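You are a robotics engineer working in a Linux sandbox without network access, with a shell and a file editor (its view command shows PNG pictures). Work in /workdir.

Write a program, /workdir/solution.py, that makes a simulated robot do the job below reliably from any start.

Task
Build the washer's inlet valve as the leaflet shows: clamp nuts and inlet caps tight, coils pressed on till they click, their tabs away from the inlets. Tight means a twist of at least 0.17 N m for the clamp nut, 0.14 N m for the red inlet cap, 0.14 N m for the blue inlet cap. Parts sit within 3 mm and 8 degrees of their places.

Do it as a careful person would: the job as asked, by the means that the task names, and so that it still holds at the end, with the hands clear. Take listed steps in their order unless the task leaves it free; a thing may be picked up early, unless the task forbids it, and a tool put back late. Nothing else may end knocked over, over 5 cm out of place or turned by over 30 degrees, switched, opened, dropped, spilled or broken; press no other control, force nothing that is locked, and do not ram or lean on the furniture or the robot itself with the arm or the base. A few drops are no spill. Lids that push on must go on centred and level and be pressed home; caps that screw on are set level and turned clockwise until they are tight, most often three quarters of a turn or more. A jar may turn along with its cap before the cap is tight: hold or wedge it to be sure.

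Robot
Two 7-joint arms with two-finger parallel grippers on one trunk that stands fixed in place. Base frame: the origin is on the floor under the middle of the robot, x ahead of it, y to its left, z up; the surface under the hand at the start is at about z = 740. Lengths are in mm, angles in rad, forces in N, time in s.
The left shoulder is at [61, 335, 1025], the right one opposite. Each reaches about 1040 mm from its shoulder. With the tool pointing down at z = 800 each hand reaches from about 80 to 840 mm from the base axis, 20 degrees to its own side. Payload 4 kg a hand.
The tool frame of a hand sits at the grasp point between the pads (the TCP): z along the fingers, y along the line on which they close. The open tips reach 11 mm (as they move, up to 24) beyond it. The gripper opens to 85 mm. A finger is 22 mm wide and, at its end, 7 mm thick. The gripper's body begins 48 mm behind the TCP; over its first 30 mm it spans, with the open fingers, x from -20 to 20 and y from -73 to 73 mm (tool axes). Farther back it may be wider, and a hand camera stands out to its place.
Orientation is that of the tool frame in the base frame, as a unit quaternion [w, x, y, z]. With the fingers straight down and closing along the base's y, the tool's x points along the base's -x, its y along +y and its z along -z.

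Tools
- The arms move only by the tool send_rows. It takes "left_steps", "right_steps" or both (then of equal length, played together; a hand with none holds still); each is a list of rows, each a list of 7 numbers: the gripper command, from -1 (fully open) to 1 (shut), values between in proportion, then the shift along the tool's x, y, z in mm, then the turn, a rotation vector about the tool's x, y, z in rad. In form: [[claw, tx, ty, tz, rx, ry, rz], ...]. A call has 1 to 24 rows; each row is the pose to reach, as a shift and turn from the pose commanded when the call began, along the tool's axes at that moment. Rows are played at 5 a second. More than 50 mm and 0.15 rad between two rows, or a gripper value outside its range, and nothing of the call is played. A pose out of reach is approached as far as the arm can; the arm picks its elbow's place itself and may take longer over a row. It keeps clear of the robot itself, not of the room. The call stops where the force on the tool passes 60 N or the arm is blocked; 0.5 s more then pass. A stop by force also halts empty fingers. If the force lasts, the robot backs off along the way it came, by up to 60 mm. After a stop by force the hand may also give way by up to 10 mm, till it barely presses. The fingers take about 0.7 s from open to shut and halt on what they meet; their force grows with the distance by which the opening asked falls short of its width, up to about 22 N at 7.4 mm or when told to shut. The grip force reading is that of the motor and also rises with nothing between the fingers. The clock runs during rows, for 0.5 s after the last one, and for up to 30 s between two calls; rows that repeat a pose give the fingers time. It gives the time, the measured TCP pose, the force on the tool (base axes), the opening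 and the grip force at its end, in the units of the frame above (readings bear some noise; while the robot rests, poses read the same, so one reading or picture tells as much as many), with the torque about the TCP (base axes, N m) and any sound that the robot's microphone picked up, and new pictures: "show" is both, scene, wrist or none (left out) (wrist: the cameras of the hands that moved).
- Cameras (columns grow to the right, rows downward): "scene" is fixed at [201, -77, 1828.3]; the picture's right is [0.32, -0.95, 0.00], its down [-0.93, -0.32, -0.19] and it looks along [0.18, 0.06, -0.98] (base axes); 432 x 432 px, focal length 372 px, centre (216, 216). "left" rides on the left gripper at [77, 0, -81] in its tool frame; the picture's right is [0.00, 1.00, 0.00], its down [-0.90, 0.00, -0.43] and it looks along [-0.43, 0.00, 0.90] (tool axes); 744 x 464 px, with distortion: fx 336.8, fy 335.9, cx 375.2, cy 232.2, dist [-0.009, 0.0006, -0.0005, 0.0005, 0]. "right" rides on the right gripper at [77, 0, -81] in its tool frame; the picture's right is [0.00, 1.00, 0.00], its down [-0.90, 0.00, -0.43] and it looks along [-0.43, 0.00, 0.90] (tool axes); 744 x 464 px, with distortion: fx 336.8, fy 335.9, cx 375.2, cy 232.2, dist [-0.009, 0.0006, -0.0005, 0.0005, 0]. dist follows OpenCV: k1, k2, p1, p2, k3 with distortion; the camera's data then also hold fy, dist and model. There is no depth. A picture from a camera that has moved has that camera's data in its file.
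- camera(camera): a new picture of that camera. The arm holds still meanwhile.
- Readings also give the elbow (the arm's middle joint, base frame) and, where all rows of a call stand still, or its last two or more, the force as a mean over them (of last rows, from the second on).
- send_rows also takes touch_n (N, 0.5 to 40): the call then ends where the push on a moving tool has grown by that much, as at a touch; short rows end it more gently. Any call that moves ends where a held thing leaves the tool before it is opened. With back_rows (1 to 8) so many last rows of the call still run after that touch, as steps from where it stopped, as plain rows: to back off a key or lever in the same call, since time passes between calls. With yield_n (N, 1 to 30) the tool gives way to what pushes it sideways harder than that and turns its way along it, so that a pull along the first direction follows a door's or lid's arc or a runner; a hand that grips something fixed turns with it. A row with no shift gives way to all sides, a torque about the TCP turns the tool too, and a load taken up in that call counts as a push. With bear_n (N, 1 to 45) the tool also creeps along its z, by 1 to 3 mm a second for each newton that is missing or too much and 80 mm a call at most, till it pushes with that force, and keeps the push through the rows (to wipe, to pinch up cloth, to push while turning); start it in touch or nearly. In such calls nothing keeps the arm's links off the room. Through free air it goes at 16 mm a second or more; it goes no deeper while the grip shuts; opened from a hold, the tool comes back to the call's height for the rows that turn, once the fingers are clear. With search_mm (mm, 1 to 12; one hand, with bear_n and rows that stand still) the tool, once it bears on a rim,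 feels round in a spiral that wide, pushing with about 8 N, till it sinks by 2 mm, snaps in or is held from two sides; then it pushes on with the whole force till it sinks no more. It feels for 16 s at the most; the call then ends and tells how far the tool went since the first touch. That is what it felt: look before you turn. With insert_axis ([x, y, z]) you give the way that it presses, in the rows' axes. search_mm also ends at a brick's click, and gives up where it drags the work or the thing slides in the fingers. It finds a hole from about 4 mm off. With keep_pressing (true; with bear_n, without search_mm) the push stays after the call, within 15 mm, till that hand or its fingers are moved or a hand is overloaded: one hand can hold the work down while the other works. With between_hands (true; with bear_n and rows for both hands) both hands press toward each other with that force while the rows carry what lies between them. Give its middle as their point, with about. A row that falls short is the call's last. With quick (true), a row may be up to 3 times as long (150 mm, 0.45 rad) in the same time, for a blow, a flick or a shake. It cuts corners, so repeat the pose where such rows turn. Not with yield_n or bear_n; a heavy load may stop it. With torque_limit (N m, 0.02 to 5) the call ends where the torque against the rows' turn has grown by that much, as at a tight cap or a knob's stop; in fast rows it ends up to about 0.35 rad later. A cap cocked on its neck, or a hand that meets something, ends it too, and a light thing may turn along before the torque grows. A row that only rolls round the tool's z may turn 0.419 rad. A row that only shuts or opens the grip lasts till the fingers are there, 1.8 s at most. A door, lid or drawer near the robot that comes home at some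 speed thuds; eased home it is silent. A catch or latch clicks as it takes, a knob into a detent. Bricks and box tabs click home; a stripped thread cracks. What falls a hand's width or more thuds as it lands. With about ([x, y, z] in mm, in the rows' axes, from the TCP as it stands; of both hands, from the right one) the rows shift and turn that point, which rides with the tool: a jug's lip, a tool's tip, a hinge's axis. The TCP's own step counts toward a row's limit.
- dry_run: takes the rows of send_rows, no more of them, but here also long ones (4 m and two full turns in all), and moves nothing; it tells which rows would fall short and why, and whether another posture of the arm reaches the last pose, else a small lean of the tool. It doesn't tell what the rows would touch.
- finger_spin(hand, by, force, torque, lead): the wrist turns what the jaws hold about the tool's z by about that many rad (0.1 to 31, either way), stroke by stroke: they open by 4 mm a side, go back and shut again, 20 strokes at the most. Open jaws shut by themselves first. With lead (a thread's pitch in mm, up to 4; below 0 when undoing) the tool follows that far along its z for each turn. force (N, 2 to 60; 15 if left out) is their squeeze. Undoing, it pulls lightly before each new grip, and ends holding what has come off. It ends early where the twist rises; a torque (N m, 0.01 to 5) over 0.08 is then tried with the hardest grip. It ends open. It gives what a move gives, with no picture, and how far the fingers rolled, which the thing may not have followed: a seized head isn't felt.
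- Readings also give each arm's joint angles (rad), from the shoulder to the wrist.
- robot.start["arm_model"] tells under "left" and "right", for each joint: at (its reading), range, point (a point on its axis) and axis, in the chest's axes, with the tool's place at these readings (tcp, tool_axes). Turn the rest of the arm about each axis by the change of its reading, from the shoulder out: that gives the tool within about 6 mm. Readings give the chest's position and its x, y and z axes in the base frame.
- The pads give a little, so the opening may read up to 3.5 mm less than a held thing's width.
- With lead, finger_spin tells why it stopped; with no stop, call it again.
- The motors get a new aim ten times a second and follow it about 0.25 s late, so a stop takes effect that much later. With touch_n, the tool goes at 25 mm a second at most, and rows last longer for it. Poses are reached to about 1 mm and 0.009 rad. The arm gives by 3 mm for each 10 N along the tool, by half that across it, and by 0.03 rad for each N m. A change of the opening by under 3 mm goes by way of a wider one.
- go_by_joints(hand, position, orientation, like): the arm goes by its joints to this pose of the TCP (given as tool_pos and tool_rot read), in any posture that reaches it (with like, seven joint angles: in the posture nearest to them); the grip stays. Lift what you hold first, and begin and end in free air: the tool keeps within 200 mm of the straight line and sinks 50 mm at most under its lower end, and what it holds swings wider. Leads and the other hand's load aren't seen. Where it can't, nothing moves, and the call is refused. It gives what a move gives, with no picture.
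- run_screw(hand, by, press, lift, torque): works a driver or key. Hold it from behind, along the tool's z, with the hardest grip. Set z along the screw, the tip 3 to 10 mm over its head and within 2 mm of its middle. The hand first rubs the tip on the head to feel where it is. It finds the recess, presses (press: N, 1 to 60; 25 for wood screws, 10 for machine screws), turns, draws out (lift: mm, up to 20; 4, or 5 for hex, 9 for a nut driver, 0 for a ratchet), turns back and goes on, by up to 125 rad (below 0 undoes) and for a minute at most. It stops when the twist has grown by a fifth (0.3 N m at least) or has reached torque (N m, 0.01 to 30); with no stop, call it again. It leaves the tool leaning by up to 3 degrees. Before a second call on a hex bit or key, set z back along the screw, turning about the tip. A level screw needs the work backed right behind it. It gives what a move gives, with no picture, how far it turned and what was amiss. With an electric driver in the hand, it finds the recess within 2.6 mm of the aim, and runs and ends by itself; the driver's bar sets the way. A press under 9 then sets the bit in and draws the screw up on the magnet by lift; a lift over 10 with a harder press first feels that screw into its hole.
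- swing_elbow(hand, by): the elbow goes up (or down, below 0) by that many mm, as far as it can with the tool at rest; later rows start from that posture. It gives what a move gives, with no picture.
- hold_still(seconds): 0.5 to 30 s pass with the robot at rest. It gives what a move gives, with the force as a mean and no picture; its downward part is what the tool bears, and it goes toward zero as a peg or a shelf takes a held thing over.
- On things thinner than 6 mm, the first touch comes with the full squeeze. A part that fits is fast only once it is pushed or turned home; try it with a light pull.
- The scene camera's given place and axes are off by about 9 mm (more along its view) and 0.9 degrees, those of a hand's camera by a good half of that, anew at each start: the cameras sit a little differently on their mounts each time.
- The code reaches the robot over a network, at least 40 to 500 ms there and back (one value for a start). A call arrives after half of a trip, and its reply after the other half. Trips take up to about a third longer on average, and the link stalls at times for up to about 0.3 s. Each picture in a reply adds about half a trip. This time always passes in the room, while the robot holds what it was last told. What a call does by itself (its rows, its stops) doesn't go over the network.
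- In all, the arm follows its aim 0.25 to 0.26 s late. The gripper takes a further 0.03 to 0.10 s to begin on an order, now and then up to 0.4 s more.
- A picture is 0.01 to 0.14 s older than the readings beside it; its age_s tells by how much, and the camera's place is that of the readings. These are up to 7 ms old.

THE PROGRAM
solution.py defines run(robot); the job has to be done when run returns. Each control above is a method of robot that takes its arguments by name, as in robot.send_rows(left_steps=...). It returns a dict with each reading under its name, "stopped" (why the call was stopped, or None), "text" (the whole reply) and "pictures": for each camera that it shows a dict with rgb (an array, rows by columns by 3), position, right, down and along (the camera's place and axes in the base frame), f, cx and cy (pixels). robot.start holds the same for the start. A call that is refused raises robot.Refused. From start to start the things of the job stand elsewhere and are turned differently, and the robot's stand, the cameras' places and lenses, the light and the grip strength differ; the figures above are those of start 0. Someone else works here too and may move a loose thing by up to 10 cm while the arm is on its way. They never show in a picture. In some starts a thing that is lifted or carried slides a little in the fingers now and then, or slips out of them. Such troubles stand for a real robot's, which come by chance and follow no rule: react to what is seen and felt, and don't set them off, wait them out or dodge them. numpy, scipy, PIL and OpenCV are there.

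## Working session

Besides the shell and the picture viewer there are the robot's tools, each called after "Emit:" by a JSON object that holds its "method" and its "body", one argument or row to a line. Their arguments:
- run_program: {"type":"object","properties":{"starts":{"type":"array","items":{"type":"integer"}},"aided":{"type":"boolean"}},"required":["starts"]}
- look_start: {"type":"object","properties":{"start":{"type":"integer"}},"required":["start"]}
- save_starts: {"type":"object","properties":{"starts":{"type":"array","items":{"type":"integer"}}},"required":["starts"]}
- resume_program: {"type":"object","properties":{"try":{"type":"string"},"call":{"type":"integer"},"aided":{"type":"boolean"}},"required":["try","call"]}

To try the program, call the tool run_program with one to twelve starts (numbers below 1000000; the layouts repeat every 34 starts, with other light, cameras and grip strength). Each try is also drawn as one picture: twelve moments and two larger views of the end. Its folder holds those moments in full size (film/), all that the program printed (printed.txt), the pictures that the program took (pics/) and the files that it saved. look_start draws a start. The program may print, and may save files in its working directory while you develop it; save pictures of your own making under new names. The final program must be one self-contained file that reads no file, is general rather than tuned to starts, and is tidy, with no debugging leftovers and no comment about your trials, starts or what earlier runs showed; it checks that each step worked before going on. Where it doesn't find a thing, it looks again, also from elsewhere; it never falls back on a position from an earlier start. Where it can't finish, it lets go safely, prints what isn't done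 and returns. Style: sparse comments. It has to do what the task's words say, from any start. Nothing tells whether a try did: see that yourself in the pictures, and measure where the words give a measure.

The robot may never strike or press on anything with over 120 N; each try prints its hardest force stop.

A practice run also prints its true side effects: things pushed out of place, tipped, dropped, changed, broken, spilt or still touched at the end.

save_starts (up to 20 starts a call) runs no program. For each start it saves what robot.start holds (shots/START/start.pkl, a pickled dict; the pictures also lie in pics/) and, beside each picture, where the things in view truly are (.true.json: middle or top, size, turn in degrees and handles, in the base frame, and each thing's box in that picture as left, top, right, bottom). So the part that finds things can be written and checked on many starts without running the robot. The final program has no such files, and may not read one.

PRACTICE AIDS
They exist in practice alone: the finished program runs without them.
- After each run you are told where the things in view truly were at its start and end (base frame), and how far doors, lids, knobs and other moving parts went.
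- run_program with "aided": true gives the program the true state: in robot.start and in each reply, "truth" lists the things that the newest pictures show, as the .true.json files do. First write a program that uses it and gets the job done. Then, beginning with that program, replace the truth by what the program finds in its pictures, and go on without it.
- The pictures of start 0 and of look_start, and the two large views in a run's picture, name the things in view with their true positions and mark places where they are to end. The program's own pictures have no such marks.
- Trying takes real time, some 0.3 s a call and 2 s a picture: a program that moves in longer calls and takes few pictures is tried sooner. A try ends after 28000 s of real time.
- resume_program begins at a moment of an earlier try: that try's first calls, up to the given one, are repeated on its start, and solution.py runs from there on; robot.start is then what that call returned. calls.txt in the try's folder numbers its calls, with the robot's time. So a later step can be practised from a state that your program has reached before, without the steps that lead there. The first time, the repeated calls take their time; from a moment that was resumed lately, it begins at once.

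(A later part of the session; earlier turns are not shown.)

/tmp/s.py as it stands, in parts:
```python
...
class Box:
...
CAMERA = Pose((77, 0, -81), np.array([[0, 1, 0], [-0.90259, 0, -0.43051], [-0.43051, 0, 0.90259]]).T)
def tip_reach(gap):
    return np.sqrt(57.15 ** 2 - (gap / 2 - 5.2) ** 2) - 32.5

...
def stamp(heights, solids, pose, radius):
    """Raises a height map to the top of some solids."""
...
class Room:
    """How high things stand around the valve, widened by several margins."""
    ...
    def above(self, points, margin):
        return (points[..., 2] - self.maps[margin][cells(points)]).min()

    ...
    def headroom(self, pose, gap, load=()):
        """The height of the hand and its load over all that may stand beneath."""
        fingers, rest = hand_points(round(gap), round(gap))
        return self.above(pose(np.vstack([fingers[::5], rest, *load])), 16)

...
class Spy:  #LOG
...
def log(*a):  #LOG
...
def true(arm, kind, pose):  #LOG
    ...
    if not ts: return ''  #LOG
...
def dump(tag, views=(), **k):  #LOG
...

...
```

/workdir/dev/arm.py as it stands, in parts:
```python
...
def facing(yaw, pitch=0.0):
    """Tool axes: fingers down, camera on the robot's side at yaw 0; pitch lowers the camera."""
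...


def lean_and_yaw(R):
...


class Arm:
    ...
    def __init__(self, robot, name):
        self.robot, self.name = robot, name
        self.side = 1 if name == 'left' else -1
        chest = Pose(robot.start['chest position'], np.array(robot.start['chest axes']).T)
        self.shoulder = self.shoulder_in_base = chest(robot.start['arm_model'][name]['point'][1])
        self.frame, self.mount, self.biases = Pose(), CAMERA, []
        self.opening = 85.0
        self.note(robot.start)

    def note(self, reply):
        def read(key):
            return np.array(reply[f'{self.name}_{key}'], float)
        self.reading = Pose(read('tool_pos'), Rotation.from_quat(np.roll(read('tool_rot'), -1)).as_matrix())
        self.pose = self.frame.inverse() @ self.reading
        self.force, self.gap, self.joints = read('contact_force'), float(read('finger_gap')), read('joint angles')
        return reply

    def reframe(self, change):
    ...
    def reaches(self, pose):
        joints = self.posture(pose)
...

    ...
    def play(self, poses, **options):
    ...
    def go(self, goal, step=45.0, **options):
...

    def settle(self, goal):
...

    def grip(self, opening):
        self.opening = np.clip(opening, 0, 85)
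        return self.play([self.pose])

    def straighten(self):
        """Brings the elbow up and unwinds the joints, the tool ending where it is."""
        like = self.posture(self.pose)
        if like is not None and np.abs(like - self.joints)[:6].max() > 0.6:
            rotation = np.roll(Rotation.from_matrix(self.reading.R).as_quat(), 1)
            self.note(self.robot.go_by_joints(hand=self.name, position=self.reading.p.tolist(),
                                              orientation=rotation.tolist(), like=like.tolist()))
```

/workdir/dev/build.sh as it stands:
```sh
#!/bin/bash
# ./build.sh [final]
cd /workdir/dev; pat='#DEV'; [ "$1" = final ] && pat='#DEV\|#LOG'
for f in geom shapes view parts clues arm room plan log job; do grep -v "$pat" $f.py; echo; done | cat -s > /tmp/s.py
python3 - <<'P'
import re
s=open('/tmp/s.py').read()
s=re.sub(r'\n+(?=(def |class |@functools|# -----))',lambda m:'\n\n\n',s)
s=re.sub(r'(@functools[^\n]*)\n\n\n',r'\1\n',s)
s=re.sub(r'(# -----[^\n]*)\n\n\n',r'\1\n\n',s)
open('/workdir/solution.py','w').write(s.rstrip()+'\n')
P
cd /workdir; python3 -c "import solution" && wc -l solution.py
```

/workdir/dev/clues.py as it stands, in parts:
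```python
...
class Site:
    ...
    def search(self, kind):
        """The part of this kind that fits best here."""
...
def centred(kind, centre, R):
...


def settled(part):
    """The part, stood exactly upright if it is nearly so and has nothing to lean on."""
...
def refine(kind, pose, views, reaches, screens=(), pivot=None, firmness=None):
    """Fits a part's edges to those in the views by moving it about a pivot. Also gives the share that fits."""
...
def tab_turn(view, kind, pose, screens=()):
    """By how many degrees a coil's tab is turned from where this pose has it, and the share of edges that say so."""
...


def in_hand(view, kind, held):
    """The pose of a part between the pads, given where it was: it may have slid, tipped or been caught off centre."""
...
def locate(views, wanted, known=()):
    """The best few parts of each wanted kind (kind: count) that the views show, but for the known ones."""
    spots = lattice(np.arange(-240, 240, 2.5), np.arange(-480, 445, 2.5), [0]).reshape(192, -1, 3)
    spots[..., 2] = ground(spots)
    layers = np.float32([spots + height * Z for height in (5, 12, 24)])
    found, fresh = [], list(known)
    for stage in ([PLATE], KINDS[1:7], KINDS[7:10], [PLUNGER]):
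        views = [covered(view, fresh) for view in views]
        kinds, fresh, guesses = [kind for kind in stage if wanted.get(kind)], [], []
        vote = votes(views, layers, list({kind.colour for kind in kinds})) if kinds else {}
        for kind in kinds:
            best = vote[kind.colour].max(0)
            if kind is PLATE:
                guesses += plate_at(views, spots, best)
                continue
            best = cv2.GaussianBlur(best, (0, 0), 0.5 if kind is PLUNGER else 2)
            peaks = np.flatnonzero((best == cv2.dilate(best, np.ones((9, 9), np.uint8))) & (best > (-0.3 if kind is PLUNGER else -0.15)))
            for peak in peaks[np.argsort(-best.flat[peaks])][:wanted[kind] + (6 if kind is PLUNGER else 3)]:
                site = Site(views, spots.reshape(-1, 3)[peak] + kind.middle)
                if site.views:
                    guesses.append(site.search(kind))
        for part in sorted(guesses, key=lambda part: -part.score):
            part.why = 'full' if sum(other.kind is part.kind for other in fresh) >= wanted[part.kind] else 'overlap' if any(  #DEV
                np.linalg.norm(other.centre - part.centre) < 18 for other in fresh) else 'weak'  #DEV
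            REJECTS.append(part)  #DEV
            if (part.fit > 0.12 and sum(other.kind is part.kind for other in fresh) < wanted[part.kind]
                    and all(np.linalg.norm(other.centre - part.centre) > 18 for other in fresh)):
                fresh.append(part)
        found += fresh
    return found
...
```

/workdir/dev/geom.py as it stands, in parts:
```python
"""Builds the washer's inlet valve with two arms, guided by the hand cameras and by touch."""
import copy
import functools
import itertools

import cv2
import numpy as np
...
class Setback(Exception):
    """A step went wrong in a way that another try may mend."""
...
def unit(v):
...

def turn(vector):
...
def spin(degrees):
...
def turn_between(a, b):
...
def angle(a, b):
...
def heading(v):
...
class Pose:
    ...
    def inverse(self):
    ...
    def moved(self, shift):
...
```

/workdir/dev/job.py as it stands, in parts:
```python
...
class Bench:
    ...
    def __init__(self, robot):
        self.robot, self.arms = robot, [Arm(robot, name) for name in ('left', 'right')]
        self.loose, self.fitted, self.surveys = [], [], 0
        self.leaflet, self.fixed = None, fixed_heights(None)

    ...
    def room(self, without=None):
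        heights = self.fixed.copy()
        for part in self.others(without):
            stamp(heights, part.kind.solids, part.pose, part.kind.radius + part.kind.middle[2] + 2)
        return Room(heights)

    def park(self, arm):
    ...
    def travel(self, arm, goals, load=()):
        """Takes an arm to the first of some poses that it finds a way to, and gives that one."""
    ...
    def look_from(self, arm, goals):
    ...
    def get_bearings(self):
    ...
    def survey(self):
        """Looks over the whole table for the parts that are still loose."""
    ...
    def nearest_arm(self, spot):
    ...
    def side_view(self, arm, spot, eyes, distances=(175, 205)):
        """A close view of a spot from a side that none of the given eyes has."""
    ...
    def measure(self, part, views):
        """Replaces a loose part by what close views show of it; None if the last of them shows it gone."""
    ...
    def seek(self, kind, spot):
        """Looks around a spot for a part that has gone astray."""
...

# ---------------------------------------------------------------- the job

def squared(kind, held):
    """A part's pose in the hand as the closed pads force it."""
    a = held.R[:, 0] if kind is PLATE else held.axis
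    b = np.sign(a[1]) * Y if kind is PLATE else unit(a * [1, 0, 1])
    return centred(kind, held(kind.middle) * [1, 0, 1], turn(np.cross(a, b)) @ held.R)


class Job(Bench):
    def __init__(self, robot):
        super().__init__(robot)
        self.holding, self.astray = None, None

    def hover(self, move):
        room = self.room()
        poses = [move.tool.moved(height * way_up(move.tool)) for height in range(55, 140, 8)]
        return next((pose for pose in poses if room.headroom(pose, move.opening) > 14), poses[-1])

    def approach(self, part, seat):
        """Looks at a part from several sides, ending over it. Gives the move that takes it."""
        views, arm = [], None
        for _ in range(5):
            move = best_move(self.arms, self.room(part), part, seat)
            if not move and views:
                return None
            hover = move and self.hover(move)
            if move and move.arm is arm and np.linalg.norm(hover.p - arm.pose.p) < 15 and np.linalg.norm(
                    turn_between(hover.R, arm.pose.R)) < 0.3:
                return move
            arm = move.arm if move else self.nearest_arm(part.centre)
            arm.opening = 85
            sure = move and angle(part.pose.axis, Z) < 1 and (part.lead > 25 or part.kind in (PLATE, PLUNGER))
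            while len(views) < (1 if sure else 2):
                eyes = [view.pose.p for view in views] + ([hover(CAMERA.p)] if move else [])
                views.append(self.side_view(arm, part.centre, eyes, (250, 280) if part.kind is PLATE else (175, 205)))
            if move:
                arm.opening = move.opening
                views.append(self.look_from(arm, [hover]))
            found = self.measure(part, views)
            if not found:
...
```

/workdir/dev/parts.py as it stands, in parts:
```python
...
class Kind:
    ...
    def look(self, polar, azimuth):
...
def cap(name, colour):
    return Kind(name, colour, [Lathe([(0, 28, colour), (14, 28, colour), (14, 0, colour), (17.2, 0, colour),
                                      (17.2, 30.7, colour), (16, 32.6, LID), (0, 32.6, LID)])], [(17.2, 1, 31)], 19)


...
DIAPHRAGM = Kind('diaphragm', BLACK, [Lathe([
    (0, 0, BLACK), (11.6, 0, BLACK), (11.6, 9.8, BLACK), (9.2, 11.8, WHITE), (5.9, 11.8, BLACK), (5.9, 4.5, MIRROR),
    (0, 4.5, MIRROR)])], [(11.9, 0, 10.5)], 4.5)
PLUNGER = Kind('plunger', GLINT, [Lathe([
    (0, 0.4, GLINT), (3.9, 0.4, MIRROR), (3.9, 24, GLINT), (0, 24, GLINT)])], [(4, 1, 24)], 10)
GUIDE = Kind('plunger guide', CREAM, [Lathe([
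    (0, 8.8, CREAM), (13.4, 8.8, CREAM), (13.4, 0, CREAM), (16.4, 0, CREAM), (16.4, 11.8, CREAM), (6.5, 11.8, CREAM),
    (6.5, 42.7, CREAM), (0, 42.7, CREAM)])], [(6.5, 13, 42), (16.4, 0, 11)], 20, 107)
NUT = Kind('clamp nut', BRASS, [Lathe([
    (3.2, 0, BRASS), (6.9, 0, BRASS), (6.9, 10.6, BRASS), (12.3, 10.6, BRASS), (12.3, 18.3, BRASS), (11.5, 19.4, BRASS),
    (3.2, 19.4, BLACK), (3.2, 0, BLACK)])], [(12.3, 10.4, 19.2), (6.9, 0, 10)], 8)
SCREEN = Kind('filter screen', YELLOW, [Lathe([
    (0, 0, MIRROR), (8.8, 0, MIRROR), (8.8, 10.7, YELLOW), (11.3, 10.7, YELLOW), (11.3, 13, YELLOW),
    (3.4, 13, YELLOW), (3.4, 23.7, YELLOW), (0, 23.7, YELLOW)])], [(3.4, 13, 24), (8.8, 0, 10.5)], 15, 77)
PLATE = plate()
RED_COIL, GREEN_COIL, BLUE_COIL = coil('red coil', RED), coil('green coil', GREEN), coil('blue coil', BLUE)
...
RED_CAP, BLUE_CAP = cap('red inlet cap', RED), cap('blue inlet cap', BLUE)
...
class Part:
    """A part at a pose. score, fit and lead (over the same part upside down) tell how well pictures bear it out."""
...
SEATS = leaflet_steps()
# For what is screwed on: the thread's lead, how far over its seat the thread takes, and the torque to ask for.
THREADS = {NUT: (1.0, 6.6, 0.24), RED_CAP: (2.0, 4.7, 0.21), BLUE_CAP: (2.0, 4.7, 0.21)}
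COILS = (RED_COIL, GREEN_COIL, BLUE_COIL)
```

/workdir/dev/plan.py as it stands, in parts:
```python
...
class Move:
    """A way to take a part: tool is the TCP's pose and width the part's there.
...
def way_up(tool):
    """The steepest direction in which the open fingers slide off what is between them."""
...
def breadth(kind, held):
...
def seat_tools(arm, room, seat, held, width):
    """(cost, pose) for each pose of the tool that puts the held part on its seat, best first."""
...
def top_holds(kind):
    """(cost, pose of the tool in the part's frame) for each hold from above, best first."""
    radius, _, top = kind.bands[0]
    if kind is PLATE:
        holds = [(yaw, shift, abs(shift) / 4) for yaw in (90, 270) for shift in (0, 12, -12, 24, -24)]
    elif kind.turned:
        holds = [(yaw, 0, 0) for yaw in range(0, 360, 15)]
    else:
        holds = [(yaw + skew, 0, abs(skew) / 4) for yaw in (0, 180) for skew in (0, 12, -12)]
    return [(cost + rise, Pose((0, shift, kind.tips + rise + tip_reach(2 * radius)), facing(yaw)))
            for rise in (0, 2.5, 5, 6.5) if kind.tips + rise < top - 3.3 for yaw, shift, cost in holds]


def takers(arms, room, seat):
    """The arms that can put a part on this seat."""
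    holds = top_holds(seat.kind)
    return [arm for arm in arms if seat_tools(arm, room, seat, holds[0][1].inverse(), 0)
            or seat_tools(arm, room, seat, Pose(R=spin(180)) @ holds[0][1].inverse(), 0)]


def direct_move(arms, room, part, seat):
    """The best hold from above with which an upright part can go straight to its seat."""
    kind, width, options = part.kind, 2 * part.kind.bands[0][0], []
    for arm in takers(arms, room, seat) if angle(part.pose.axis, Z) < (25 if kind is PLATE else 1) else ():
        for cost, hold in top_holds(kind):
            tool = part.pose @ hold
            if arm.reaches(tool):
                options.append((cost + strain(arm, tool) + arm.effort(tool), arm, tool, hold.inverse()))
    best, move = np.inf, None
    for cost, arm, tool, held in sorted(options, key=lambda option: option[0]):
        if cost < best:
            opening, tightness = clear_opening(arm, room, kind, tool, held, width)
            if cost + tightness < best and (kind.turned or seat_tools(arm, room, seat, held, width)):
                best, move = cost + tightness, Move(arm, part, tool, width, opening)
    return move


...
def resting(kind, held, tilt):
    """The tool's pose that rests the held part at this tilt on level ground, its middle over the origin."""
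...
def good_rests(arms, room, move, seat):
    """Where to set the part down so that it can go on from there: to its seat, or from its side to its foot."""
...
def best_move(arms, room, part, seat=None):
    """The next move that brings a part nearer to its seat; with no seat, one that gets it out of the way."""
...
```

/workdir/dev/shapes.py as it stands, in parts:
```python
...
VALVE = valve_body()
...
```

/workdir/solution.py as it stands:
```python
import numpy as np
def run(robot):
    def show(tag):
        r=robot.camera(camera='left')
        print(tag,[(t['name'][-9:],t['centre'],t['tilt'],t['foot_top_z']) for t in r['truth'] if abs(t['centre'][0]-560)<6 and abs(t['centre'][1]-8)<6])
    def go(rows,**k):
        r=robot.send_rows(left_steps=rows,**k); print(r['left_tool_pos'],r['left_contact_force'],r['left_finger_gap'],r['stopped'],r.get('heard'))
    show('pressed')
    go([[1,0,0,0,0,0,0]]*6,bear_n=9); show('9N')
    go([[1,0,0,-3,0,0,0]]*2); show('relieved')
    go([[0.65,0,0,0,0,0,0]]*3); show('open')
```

```bash
cd /workdir/dev && cp job.py job_v1.py && python3 - <<'E'
s=open('arm.py').read()
s=s.replace("""        self.opening = 85.0
        self.note(robot.start)""","""        self.opening, self.heard = 85.0, ''
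        self.note(robot.start)""")
s=s.replace("""read('joint angles')
        return reply""","""read('joint angles')
        self.heard += str(reply.get('heard') or '')
        return reply""")
s=s.replace("""        return self.play([self.pose])
""","""        return self.play([self.pose])

    def twist(self, by, lead, **options):
        reply = self.note(self.robot.finger_spin(hand=self.name, by=by, lead=lead, **options))
        self.opening = min(self.gap, 85)
        return abs(float(reply.get('fingers rolled') or 0)), reply['stopped'] or ''
""")
s=s.replace("""            self.note(self.robot.go_by_joints(hand=self.name, position=self.reading.p.tolist(),
                                              orientation=rotation.tolist(), like=like.tolist()))""","""            with contextlib.suppress(self.robot.Refused):
                self.note(self.robot.go_by_joints(hand=self.name, position=self.reading.p.tolist(),
                                                  orientation=rotation.tolist(), like=like.tolist()))""")
open('arm.py','w').write(s)
s=open('geom.py').read()
s=s.replace("import copy\n","import contextlib\nimport copy\n").replace("import itertools\n","import itertools\nimport re\n")
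open('geom.py','w').write(s)
s=open('parts.py').read()
s=s.replace("[(17.2, 1, 31)], 19)","[(17.2, 1, 31)], 21)")
s=s.replace("""and the torque to ask for.
THREADS = {NUT: (1.0, 6.6, 0.24), RED_CAP: (2.0, 4.7, 0.21), BLUE_CAP: (2.0, 4.7, 0.21)}""","""and the least twist that is tight.
THREADS = {NUT: (1.0, 6.4, 0.17), RED_CAP: (2.0, 4.8, 0.14), BLUE_CAP: (2.0, 4.8, 0.14)}""")
open('parts.py','w').write(s)
s=open('plan.py').read()
s=s.replace("""        holds = [(yaw + skew, 0, abs(skew) / 4) for yaw in (0, 180) for skew in (0, 12, -12)]""","""        holds = [(180 + skew, 0, abs(skew) / 4) for skew in (0, 8, -8, 16, -16, 24, -24)]""")
s=s.replace('''for each hold from above, best first."""''','''for each hold from above. A coil's tab faces the camera."""''')
s=s.replace("""    holds = top_holds(seat.kind)
    return [arm for arm in arms if seat_tools(arm, room, seat, holds[0][1].inverse(), 0)
            or seat_tools(arm, room, seat, Pose(R=spin(180)) @ holds[0][1].inverse(), 0)]""","""    return [arm for arm in arms if seat_tools(arm, room, seat, top_holds(seat.kind)[0][1].inverse(), 0)]""")
s=s.replace("""            if cost + tightness < best and (kind.turned or seat_tools(arm, room, seat, held, width)):
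                best, move = cost + tightness, Move(arm, part, tool, width, opening)""","""            if cost + tightness < best and (kind.turned or any(
                    option[0] < 10 for option in seat_tools(arm, room, seat, held, width))):
                best, move = cost + tightness, Move(arm, part, tool, width, opening)""")
open('plan.py','w').write(s)

s=open('job.py').read()
head=s[:s.index('# ---------------------------------------------------------------- the job')]
job='''# ---------------------------------------------------------------- the job

def squared(kind, held):
    """A part's pose in the hand as the closed pads force it."""
    a = held.R[:, 0] if kind is PLATE else held.axis
    b = np.sign(a[1]) * Y if kind is PLATE else unit(a * [1, 0, 1])
    return centred(kind, held(kind.middle) * [1, 0, 1], turn(np.cross(a, b)) @ held.R)


def lower(arm, tool, entry):
    """Lowers the tool toward a pose, slowly from the height of entry, till it touches. Gives the height that is left."""
    arm.settle(Pose((*tool.p[:2], arm.pose.p[2]), tool.R))
    if not arm.go(tool.moved((entry + 4) * Z), 4, touch_n=3)['stopped']:
        arm.settle(tool.moved((entry + 4) * Z))
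        arm.go(tool.moved(-5 * Z), 1.5, touch_n=3)
    return arm.pose.p[2] - tool.p[2]


def press(arm, tool, force, **options):
    """Presses down for as long as the tool sinks. Gives the height that is left to a pose."""
    for _ in range(5):
        before = arm.pose.p[2]
        arm.play([arm.pose] * 6, bear_n=force, **options)
        left = arm.pose.p[2] - tool.p[2]
        log('press', force, options, arm.pose.p - tool.p, 'F', arm.force, arm.heard)  #LOG
        if left < 1.2 or before - arm.pose.p[2] < 1.5 or 'snap' in arm.heard:
            break
    return left


def push_home(arm, kind, tool):
    """Presses the held part the rest of its way, feeling for the hole if it stays on a rim. Tells if it is home."""
    if kind not in COILS:
        return press(arm, tool, 5) < 1.5 or press(arm, tool, 6, search_mm=2.5) < 2.4
    for force, options in ((5, {}), (7, {'search_mm': 2.5}), (10, {}), (15, {})):
        left = arm.pose.p[2] - tool.p[2]
        if 'snap' not in arm.heard and (left > 8) >= bool(options) and (left < 8 or force < 10):
            press(arm, tool, force, **options)
    return 'snap' in arm.heard


def ease(arm):
    for _ in range(3):
        if arm.force[2] > 2:
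            arm.go(arm.pose.moved(0.4 * (arm.force[2] - 1) * Z))


class Job(Bench):
    """Fits the parts one after the other, and mends what goes wrong on the way."""

    def __init__(self, robot):
        super().__init__(robot)
        self.holding, self.astray, self.at_seat = None, None, False

    def hover(self, move):
        room = self.room()
        poses = [move.tool.moved(height * way_up(move.tool)) for height in range(55, 140, 8)]
        return next((pose for pose in poses if room.headroom(pose, move.opening) > 14), poses[-1])

    def approach(self, part, seat):
        """Looks at a part from several sides, ending over it. Gives it as seen, and the move that takes it."""
        views, arm = [], None
        for _ in range(5):
            move = best_move(self.arms, self.room(part), part, seat)
            hover = move and self.hover(move)
            if not move and views or move and move.arm is arm and np.linalg.norm(
                    hover.p - arm.pose.p) < 15 and np.linalg.norm(turn_between(hover.R, arm.pose.R)) < 0.3:
                return part, move
            arm = move.arm if move else self.nearest_arm(part.centre)
            arm.opening = 85
            sure = move and angle(part.pose.axis, Z) < 1 and (part.lead > 25 or part.kind in (PLATE, PLUNGER))
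            while len(views) < (1 if sure else 2):
                eyes = [view.pose.p for view in views] + ([hover(CAMERA.p)] if move else [])
                views.append(self.side_view(arm, part.centre, eyes, (250, 280) if part.kind is PLATE else (175, 205)))
            if move:
                arm.opening = move.opening
                views.append(self.look_from(arm, [hover]))
            part = self.measure(part, views) or self.lose(part, 'is no longer where it was seen')
        raise Setback(f'there is no steady view of the {part.kind.name}')

    def lose(self, part, why):
        self.loose, self.holding, self.astray = [other for other in self.loose if other is not part], None, part
        raise Setback(f'the {part.kind.name} {why}')

    def grasp(self, move):
        arm, part, up = move.arm, move.part, way_up(move.tool)
        arm.opening = move.opening
        arm.go(self.hover(move), 10)
        for height, step in ((28, 5), (0, 3)):
            if arm.go(move.tool.moved(height * up), step, touch_n=4)['stopped']:
                if np.linalg.norm(arm.pose.p - move.tool.p) > 1.5:
                    self.lose(part, 'is not clear for the fingers')
                arm.go(arm.pose.moved(up))
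        arm.grip(0)
        log('grasp', arm.name, 'gap', arm.gap, 'of', move.width, 'err', arm.pose.p - move.tool.p, 'lean %.0f' % angle(arm.pose.axis, -Z), 'F', arm.force, 'rest', move.rest)  #LOG
        if abs(arm.gap - move.width) > 3.5:
            arm.grip(move.opening)
            self.lose(part, 'was not caught as meant')
        move.held = squared(part.kind, arm.pose.inverse() @ part.pose)
        self.loose, self.holding = [other for other in self.loose if other is not part], move
        arm.go(arm.pose.moved(24 * up), 6)
        self.check_hold()

    def check_hold(self):
        move = self.holding
        if move.arm.gap < move.width - 3.5:
            self.lose(Part(move.part.kind, move.arm.pose @ move.held), 'slipped out of the fingers')

    def carry(self, goals):
        """Takes the held part to one of some poses, and looks there how it sits in the fingers."""
        move = self.holding
        arm, kind = move.arm, move.part.kind
        goal = self.travel(arm, goals, [move.held(kind.skin[::3])])
        view = arm.look()
        self.check_hold()
        held, share = in_hand(view, kind, move.held)
        log('held', kind.name, 'share', share, 'shift', held(kind.middle) - move.held(kind.middle), np.degrees(turn_between(move.held.R, held.R)), 'gap', arm.gap, true(arm, kind, view.tool @ held))  #LOG
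        dump('held', [view], kind=kind, held=move.held, frame=arm.frame, fitted=self.fitted)  #LOG
        if share > 0.3:
            move.held = held
        if kind in COILS and move.rest is None:
            yaw, share = tab_turn(view, kind, view.tool @ move.held)
            log('tab', yaw, share)  #LOG
            move.held = move.held @ Pose(R=spin(yaw * (share > 0.25)))
        return goal

    def let_go(self, arm, opening):
        ease(arm)
        if opening > arm.gap + 2:
            arm.grip(opening)
        self.holding = None
        arm.go(arm.pose.moved(60 * way_up(arm.pose)), 6)

    def set_down(self, seat=None):
        """Puts the held part on a free spot of the mat."""
        move = self.holding
        arm, kind = move.arm, move.part.kind
        move.rest, self.at_seat = move.rest or 0, False
        over = self.carry(tool.moved(62 * Z) for tool in good_rests(self.arms, self.room(), move, seat))
        spot = Pose(over(move.held(kind.middle)) * [1, 1, 0], spin(heading(over.R[:, 1]) - 90))
        left = lower(arm, spot @ resting(kind, move.held, move.rest), 4)
        log('set down', kind.name, 'left', left, (arm.pose @ move.held).p)  #LOG
        self.check_hold()
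        if left > 7:
            self.loose.append(Part(NUT, Pose(spot.p)))
            raise Setback('something is in the way on the mat')
        self.loose.append(settled(Part(kind, arm.pose.moved(-left * Z) @ move.held)))
        self.let_go(arm, breadth(kind, move.held) + 9)
        return self.loose[-1]

    def make_way(self, part):
        """Moves a neighbour aside that may be in the fingers' way."""
        def apart(other):
            return np.linalg.norm(part.pose(part.kind.skin) - other.centre, axis=1).min()
        for other in sorted((other for other in self.loose if other is not part and apart(other) < 70), key=apart)[:2]:
            move = self.approach(other, None)[1]
            if move:
                self.grasp(move)
                return self.set_down()
        raise Setback(f'there is no hold on the {part.kind.name}')

    def fetch(self, seat):
        """Takes a loose part for a seat from above, standing it on its foot first if need be."""
        if self.astray:
            part, self.astray = self.astray, None
            self.seek(part.kind, part.centre * [1, 1, 0])
        if not any(part.kind is seat.kind for part in self.loose):
            self.survey()
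        for _ in range(8):
            parts = [part for part in self.loose if part.kind is seat.kind]
            if not parts:
                raise Setback(f'no {seat.kind.name} is to be seen')
            part, move = self.approach(min(parts, key=lambda part: (
                np.linalg.norm(part.centre - seat.centre) + 2 * angle(part.pose.axis, Z) - 2000 * min(part.fit, 0.2))), seat)
            if not move:
                self.make_way(part)
                continue
            self.grasp(move)
            if move.rest is None:
                return
            self.set_down(seat)
        raise Setback(f'the {seat.kind.name} does not stay on its foot')

    def insert(self, seat):
        """Brings the held part home on its seat, or to where its thread takes."""
        move = self.holding
        arm, kind, room = move.arm, seat.kind, self.room()
        aim = seat.pose.moved(THREADS[kind][1] * Z) if kind in THREADS else seat.pose
        entry = max(0, -room.above(aim(kind.skin), 4))
        rise = max(entry + 14, 14 - room.above(aim(kind.skin), 16))
        goals = [tool.moved(aim.p - seat.pose.p + rise * Z) for _, tool in seat_tools(arm, room, seat, move.held, move.width)]
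        self.at_seat, arm.heard = True, ''
        for _ in range(3):
            goals = [self.carry(goals)]
            yaw = heading((arm.pose @ move.held).R[:, 0])
            yaw = yaw if kind.turned else 180 * round(yaw / 180) if kind is PLATE else 0
            tool = aim @ Pose(R=spin(yaw)) @ move.held.inverse()
            lower(arm, tool, entry)
            log('touch', kind.name, arm.pose.p - tool.p, 'entry', entry, 'F', arm.force, arm.heard)  #LOG
            self.check_hold()
            home = push_home(arm, kind, tool)
            self.check_hold()
            if home:
                return
            arm.go(arm.pose.moved((tool.p[2] + rise - arm.pose.p[2]) * Z), 3)
        raise Setback(f'the {kind.name} does not go home')

    def screw(self, seat):
        """Turns the held nut or cap till it is tight, and undoes it if it jams early. Tells if it is tight."""
        arm, kind, (lead, height, torque) = self.holding.arm, seat.kind, THREADS[seat.kind]
        home = seat.pose(top_holds(kind)[0][1].p)
        needed, total, self.holding = 2 * np.pi * height / lead, 0.0, None
        if angle(arm.pose.axis, -Z) > 2.5:
            ease(arm)
            arm.grip(arm.gap + 10)
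            arm.settle(Pose(home + height * Z, facing(lean_and_yaw(arm.pose.R)[1])))
        for by in [2.5] + [14] * 9:
            rolled, stop = arm.twist(by, lead, force=15, torque=torque + 0.07)
            total += rolled
            log('spin', arm.pose.p - home, rolled, 'total', total, arm.gap, arm.force)  #LOG
            slipped = re.search(r'about ([\\d.]*\\d) N m', stop)
            if 'torque asked for' in stop or slipped and float(slipped[1]) > torque + 0.03:
                if total > 0.6 * needed:
                    return True
                break
            if total > 1.6 * needed + 8:
                return False
            arm.settle(Pose(home + height * max(0, 1 - total / needed) * Z, facing(lean_and_yaw(arm.pose.R)[1])))
        else:
            return False
        for _ in range(3):
            if total > -3 and arm.gap > 2 * kind.bands[0][0] + 3:
                total -= arm.twist(-max(total + 3, 1), -lead, force=25)[0]
        return False

    def looks_home(self, arm, seat):
        kind, view = seat.kind, arm.look()
        screens = [(VALVE, Pose())] + [(part.kind.solids, part.pose) for part in self.fitted]
        pose, share = refine(kind, seat.pose, [view], (4, 3, 2), screens, firmness=(1, 1, 1e3, 30, 30, 1e6))
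        log('verify', kind.name, 'share', share, pose.p - seat.pose.p, tab_turn(view, kind, pose, screens) if kind in COILS else '', true(arm, kind, seat.pose))  #LOG
        dump('verify', [view], seat=seat, frame=arm.frame, fitted=self.fitted)  #LOG
        return share > (0.75 if kind in (PLUNGER, GUIDE, SCREEN) else 0.58) and np.linalg.norm(pose.p - seat.pose.p) < 2

    def feel(self, seat):
        """Feels with shut fingers how far over its seat a part stands; None if it is not there."""
        kind = seat.kind
        aside = (24 if kind is PLATE else 18 if kind in COILS else 0) * (Y if seat.centre[1] < 0 else -Y)
        tool = Pose(seat.pose(2 * kind.middle) + aside + tip_reach(0) * Z, facing(180))
        arm = min((arm for arm in self.arms if arm.reaches(tool)), key=lambda arm: np.linalg.norm(arm.pose.p - tool.p))
        arm.opening = 0
        self.travel(arm, [tool.moved(50 * Z)])
        arm.grip(0)
        excess = lower(arm, tool, 8)
        log('feel', kind.name, excess)  #LOG
        arm.go(tool.moved(60 * Z), 10)
        return excess if excess > -2.2 else None

    def retake(self, seat):
        """Deals with a part that may have been left at its seat. Tells whether it is fitted after all."""
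        kind, excess = seat.kind, self.feel(seat)
        self.at_seat = False
        if excess is None:
            return False
        self.astray = None
        if excess < 1.8 and kind not in THREADS and (kind not in COILS or any('snap' in arm.heard for arm in self.arms)):
            return True
        part = Part(kind, seat.pose.moved(excess * Z))
        move = direct_move(self.arms, self.room(), part, seat)
        if not move:
            self.lose(part, 'is out of the fingers\\' reach')
        move.arm.opening, self.at_seat = move.opening, True
        self.travel(move.arm, [self.hover(move)])
        self.grasp(move)
        return False

    def fit(self, seat):
        if self.at_seat and self.retake(seat):
            return
        if not self.holding:
            self.fetch(seat)
        arm, width = self.holding.arm, self.holding.width
        self.insert(seat)
        tight = seat.kind not in THREADS or self.screw(seat)
        self.let_go(arm, width + 7)
        if not tight:
            self.lose(seat, 'did not get tight')
        if seat.kind in (DIAPHRAGM, PLATE, RED_COIL, NUT, RED_CAP) and seat.centre[1] >= 0: self.looks_home(arm, seat); self.feel(seat)  #LOG
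        if not self.looks_home(arm, seat) and not -2.2 < (self.feel(seat) or 9) < 1.8:
            self.lose(seat, 'did not stay on its seat')

    def recover(self):
        """Frees the hands after a setback."""
        for arm in self.arms:
            if arm.pose.p[2] < 130:
                arm.go(arm.pose.moved(way_up(arm.pose) * min(60, 130 - arm.pose.p[2])), 8)
        with contextlib.suppress(Setback):
            if self.holding:
                self.check_hold()
        if self.holding:
            self.set_down()

    def build(self):
        self.get_bearings()
        self.survey()
        for seat in SEATS:
            log('== seat', len(self.fitted), seat.kind.name)  #LOG
            self.astray, self.at_seat = None, False
            for arm in self.arms:
                arm.heard = ''
            for attempt in range(9):
                try:
                    if attempt:
                        self.recover()
                    if attempt in (4, 7):
                        self.survey()
                    self.fit(seat)
                    self.fitted.append(seat)
                    break
                except (Setback, self.robot.Refused) as trouble:
                    log('SETBACK', trouble)  #LOG
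                    print(f'Setback with the {seat.kind.name}: {trouble}')
            else:
                return

    def leave(self):
        """Puts down what is still held, and takes both hands away."""
        troubles = Setback, self.robot.Refused
        with contextlib.suppress(*troubles):
            self.recover()
        with contextlib.suppress(*troubles):
            if self.holding:
                arm = self.holding.arm
                arm.go(arm.pose.moved(-arm.pose.p[2] * Z), 4, touch_n=3)
                self.let_go(arm, arm.gap + 10)
        for arm in self.arms:
            with contextlib.suppress(*troubles):
                self.park(arm)


def run(robot):
    robot = Spy(robot)  #LOG
    job = Job(robot)
    try:
        job.build()
    except (Setback, robot.Refused) as trouble:
        print(f'Stopped: {trouble}')
    job.leave()
    left = [seat.kind.name for seat in SEATS[len(job.fitted):]]
    print('Not done: ' + ', '.join(left) if left else 'The valve is built.')
    log('end', time.process_time(), 'MB', resource.getrusage(0).ru_maxrss // 1000)  #LOG
'''
open('job.py','w').write(head+job)
E
./build.sh && ./ev.sh "1 2 4 6 7 8 11" "16 17 19 21 25 28 33" 4500
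```

```text
1923 solution.py
== 1 18 45s
plunger [ 28 406 1] tilt 179/0 d 0.7 sc 64 fit 0.21 lead 0
!! MISSED steel plunger [117 -18 -8] 90
false: plunger [117 -17] 39 0.08, plunger [-70 60] 4 0.01
== 2 19 41s
!! plunger guide [-216 159 14] tilt 12/24 d 2.4 sc 806 fit 0.58 lead 476
false: plunger guide [ 53 265] 276 0.16, plunger [ 37 -36] 11 0.15
== 4 19 45s
plunger [-208 254 0] tilt 1/0 d 0.3 sc 75 fit 0.20 lead 0
false: plunger [52 50] 27 0.24, plunger [ 37 -34] 21 0.21
== 6 19 43s
false: plunger [-5 45] 24 0.26, plunger [ 52 -44] 13 0.14
== 7 19 43s
plunger [136 329 -1] tilt 2/0 d 0.8 sc 72 fit 0.20 lead 1
false: plunger [ 4 351] 38 0.10, blue inlet cap [-230 -361] 26 0.06
== 8 19 41s
plunger [-185 358 -1] tilt 179/0 d 0.9 sc 78 fit 0.21 lead 1
false: diaphragm [-112 -362] 134 0.24, plunger [-9 45] 8 0.10
== 11 19 46s
false: plunger [44 52] 15 0.17, plunger [43 3] 8 0.17
== 16 19 43s
plunger [-30 374 0] tilt 179/0 d 0.4 sc 73 fit 0.21 lead 1
false: plunger [-69 96] 36 0.08, blue coil [-16 188] 35 0.02
== 17 19 42s
!! red coil [-220 -256 4] tilt 156/25 d 2.2 sc 679 fit 0.72 lead 2
plunger [-79 401 0] tilt 1/0 d 0.2 sc 73 fit 0.20 lead 0
false: green coil [ 65 152] 95 0.05, blue coil [ 65 152] 70 0.04
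== 19 19 47s
!! diaphragm [-16 362 -1] tilt 146/90 d 1.1 sc 317 fit 0.39 lead 205
false: plunger guide [-235 -142] 30 0.11, plunger [-15 45] 9 0.16
== 21 19 41s
false: green coil [-87 212] 121 0.07, blue coil [-86 213] 38 0.02
== 25 19 45s
false: plunger [48 50] 15 0.17, plunger [47 3] 13 0.18
== 28 19 41s
false: plunger [-5 45] 23 0.23, plunger [180 171] 12 0.15
== 33 19 38s
false: plunger [-38 354] 12 0.08, plunger [-37 354] 8 0.07
```

```bash
cd /workdir/dev && python3 - <<'E'
s=open('clues.py').read()
s=s.replace("            if (part.fit > 0.12 and sum(","            if (part.fit > (0.05 if part.kind is PLUNGER else 0.12)\n                    and sum(")
open('clues.py','w').write(s)

s=open('job.py').read()
def sub(a,b,new):
    global s
    i=s.index(a); j=s.index(b,i); s=s[:i]+new+s[j:]
def rep(a,b):
    global s
    assert s.count(a)==1,a; s=s.replace(a,b)
rep("self.loose, self.fitted, self.surveys = [], [], 0","self.loose, self.fitted, self.bumps, self.surveys = [], [], [], 0")
rep("""        return Room(heights)
""","""        for spot in self.bumps:
            stamp(heights, [Box((-25, 25), (-25, 25), (0, 30), WHITE)], Pose(spot), 30)
        return Room(heights)
""")
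rep("self.loose.append(Part(NUT, Pose(spot.p)))","self.bumps.append(spot.p)")
rep("Part(kind, arm.pose.moved(-left * Z) @ move.held)))","Part(kind, arm.pose.moved(-left * Z) @ move.held, fit=1.0)))")
rep("""        self.let_go(arm, breadth(kind, move.held) + 9)
        return self.loose[-1]
""","""        self.let_go(arm, breadth(kind, move.held) + 9)
""")
sub("    for force, options in ((5, {})","def ease(","""    if 'snap' not in arm.heard and press(arm, tool, 5) > 8:
        press(arm, tool, 7, search_mm=2.5)
    for force in (10, 15):
        if 'snap' not in arm.heard and arm.pose.p[2] < tool.p[2] + 8:
            press(arm, tool, force)
    return 'snap' in arm.heard


""")
rep("def grasp(self, move):","def grasp(self, move, lift=24):")
rep("arm.go(arm.pose.moved(24 * up), 6)","arm.go(arm.pose.moved(lift * up), 6)")
rep("""        self.at_seat, arm.heard = True, ''
""","""        self.at_seat = True
        for each in self.arms:
            each.heard = ''
""")
sub("    def screw(self","    def looks_home(",'''    def screw(self, seat, height):
        """Turns the held nut or cap down from this height, and undoes it if it jams early. Tells if it is tight."""
        arm, width, (lead, _, torque) = self.holding.arm, self.holding.width, THREADS[seat.kind]
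        home = seat.pose(top_holds(seat.kind)[0][1].p)
        needed, total, self.holding = 2 * np.pi * max(height, 0.1) / lead, 0.0, None

        def square_up():
            arm.settle(Pose(home + height * max(0, 1 - total / needed) * Z, facing(lean_and_yaw(arm.pose.R)[1])))
        if angle(arm.pose.axis, -Z) > 2.5:
            ease(arm)
            arm.grip(width + 10)
            square_up()
        for by in [2.5] + [14] * 9:
            rolled, stop = arm.twist(by, lead, force=15, torque=torque + 0.07)
            total += rolled
            log('spin', arm.pose.p - home, rolled, 'total', total, arm.gap, arm.force)  #LOG
            slipped = re.search(r'about ([\\d.]*\\d) N m', stop)
            if 'torque asked for' in stop or slipped and float(slipped[1]) > torque + 0.03:
                jammed = (needed - total) * lead / (2 * np.pi) > 2
                while jammed and total > -3 and arm.gap > width + 3:
                    total -= max(2, arm.twist(-total - 4, -lead, force=25)[0])
                return not jammed
            if total > 1.5 * needed + 10:
                break
            square_up()
        return False

''')
rep("""        arm = min((arm for arm in self.arms if arm.reaches(tool)), key=lambda arm: np.linalg.norm(arm.pose.p - tool.p))
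""","""        arm = min(self.arms, key=lambda arm: (not arm.reaches(tool), np.linalg.norm(arm.pose.p - tool.p)))
""")
sub("    def retake(self","    def recover(",'''    def retake(self, seat, height, lift):
        """Takes hold of a part that was left over its seat."""
        part = Part(seat.kind, seat.pose.moved(height * Z))
        move = direct_move(self.arms, self.room(), part, seat) or self.lose(part, 'gives the fingers no hold')
        self.astray, move.arm.opening = None, move.opening
        self.travel(move.arm, [self.hover(move)])
        self.grasp(move, lift)

    def fit(self, seat):
        """One try at a step of the leaflet, from wherever the last one ended."""
        kind, height = seat.kind, self.feel(seat) if self.at_seat else None
        takes = THREADS[kind][1] if kind in THREADS else 0
        if height is None:
            self.at_seat = False
            self.fetch(seat)
        elif takes and height < takes + 1.8:
            self.retake(seat, height, 0)
            press(self.holding.arm, self.holding.tool, 5)
        elif height > 1.8 or kind in COILS and not any('snap' in arm.heard for arm in self.arms):
            self.retake(seat, height, 24)
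            height = None
        else:
            return
        arm, width = self.holding.arm, self.holding.width
        if height is None:
            self.insert(seat)
        tight = not takes or self.screw(seat, takes if height is None else min(height, takes))
        self.let_go(arm, width + 7)
        if not tight:
            self.lose(seat, 'did not get tight')
        if not self.looks_home(arm, seat):
            height = self.feel(seat)
            if height is None or height > 1.8:
                self.lose(seat, 'did not stay on its seat')
        elif seat.centre[1] > 1 or kind is PLATE: self.feel(seat)  #LOG

''')
rep("""            for arm in self.arms:
                arm.heard = ''
            for attempt""","""            for attempt""")
open('job.py','w').write(s)
E
./build.sh && python3 -m pyflakes ../solution.py 2>&1 | head; python3 tp.py 1 4 19 2>&1 | cut -c1-170 | head -30
```

```text
1928 solution.py
python3.13: No module named pyflakes
1 diaphragm [112. 140.   0.] tilt 54 left rest 0 lean 2->52 roll 0 w 23.8 eff 0.0 0.8 [ 40. 180.   0.] res 0 0.5s
4 plunger guide [127.  40.  13.] tilt 22 left rest 0 lean 8->30 roll -0 w 13.0 eff 0.1 0.4 [ 40. 180.   0.] res 0 1.9s
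4 clamp nut [  74. -388.   -1.] tilt 179 right rest 90 lean 60->30 roll 1 w 13.8 eff 0.9 0.0 [ -55. -285.   12.] res 90 0.9s
4 green coil [130. -46.   3.] tilt 92 right rest 90 lean 17->15 roll 11 w 30.0 eff 0.3 0.1 [ 33. 169.  18.] res 90 0.8s
19 diaphragm [112. 132.  -0.] tilt 49 left rest 0 lean 3->52 roll -0 w 23.8 eff 0.0 0.5 [ 40. 180.   0.] res 0 0.5s
19 diaphragm [-206.  312.   -1.] tilt 41 left rest 0 lean 4->45 roll -0 w 23.8 eff 0.8 0.5 [-125.  285.    0.] res 0 1.5s
19 diaphragm [-16. 362.  -1.] tilt 146 left rest 90 lean 7->60 roll -6 w 23.8 eff 0.1 1.4 [ 25. 264.  11.] res 90 1.6s
19 plunger [142.  44.  -0.] tilt 0 left rest 0 lean 8->8 roll 0 w 8.0 eff 0.2 0.1 [ 40. 180.  -0.] res 0 1.7s
19 plunger guide [-95. 408.   1.] tilt 106 left rest 0 lean 53->52 roll -0 w 13.0 eff 0.9 0.5 [-110.  285.    0.] res 0 1.0s
19 clamp nut [   0. -199.   10.] tilt 0 right rest 0 lean 8->8 roll 0 w 24.6 eff 0.2 0.0 [-125. -120.    0.] res 0 2.5s
19 green coil [-213. -132.    8.] tilt 35 right rest 0 lean 20->38 roll -19 w 30.0 eff 0.8 0.4 [-125. -135.    0.] res 0 1.1s
19 filter screen [-220.   60.   -1.] tilt 77 right rest 0 lean 17->60 roll 0 w 6.8 eff 0.6 1.1 [-125.   60.    0.] res 0 0.7s
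19 blue inlet cap [-165. -371.   10.] tilt 22 right rest 0 lean 7->15 roll -0 w 34.4 eff 0.3 0.0 [-125. -285.    0.] res 0 1.5s
```

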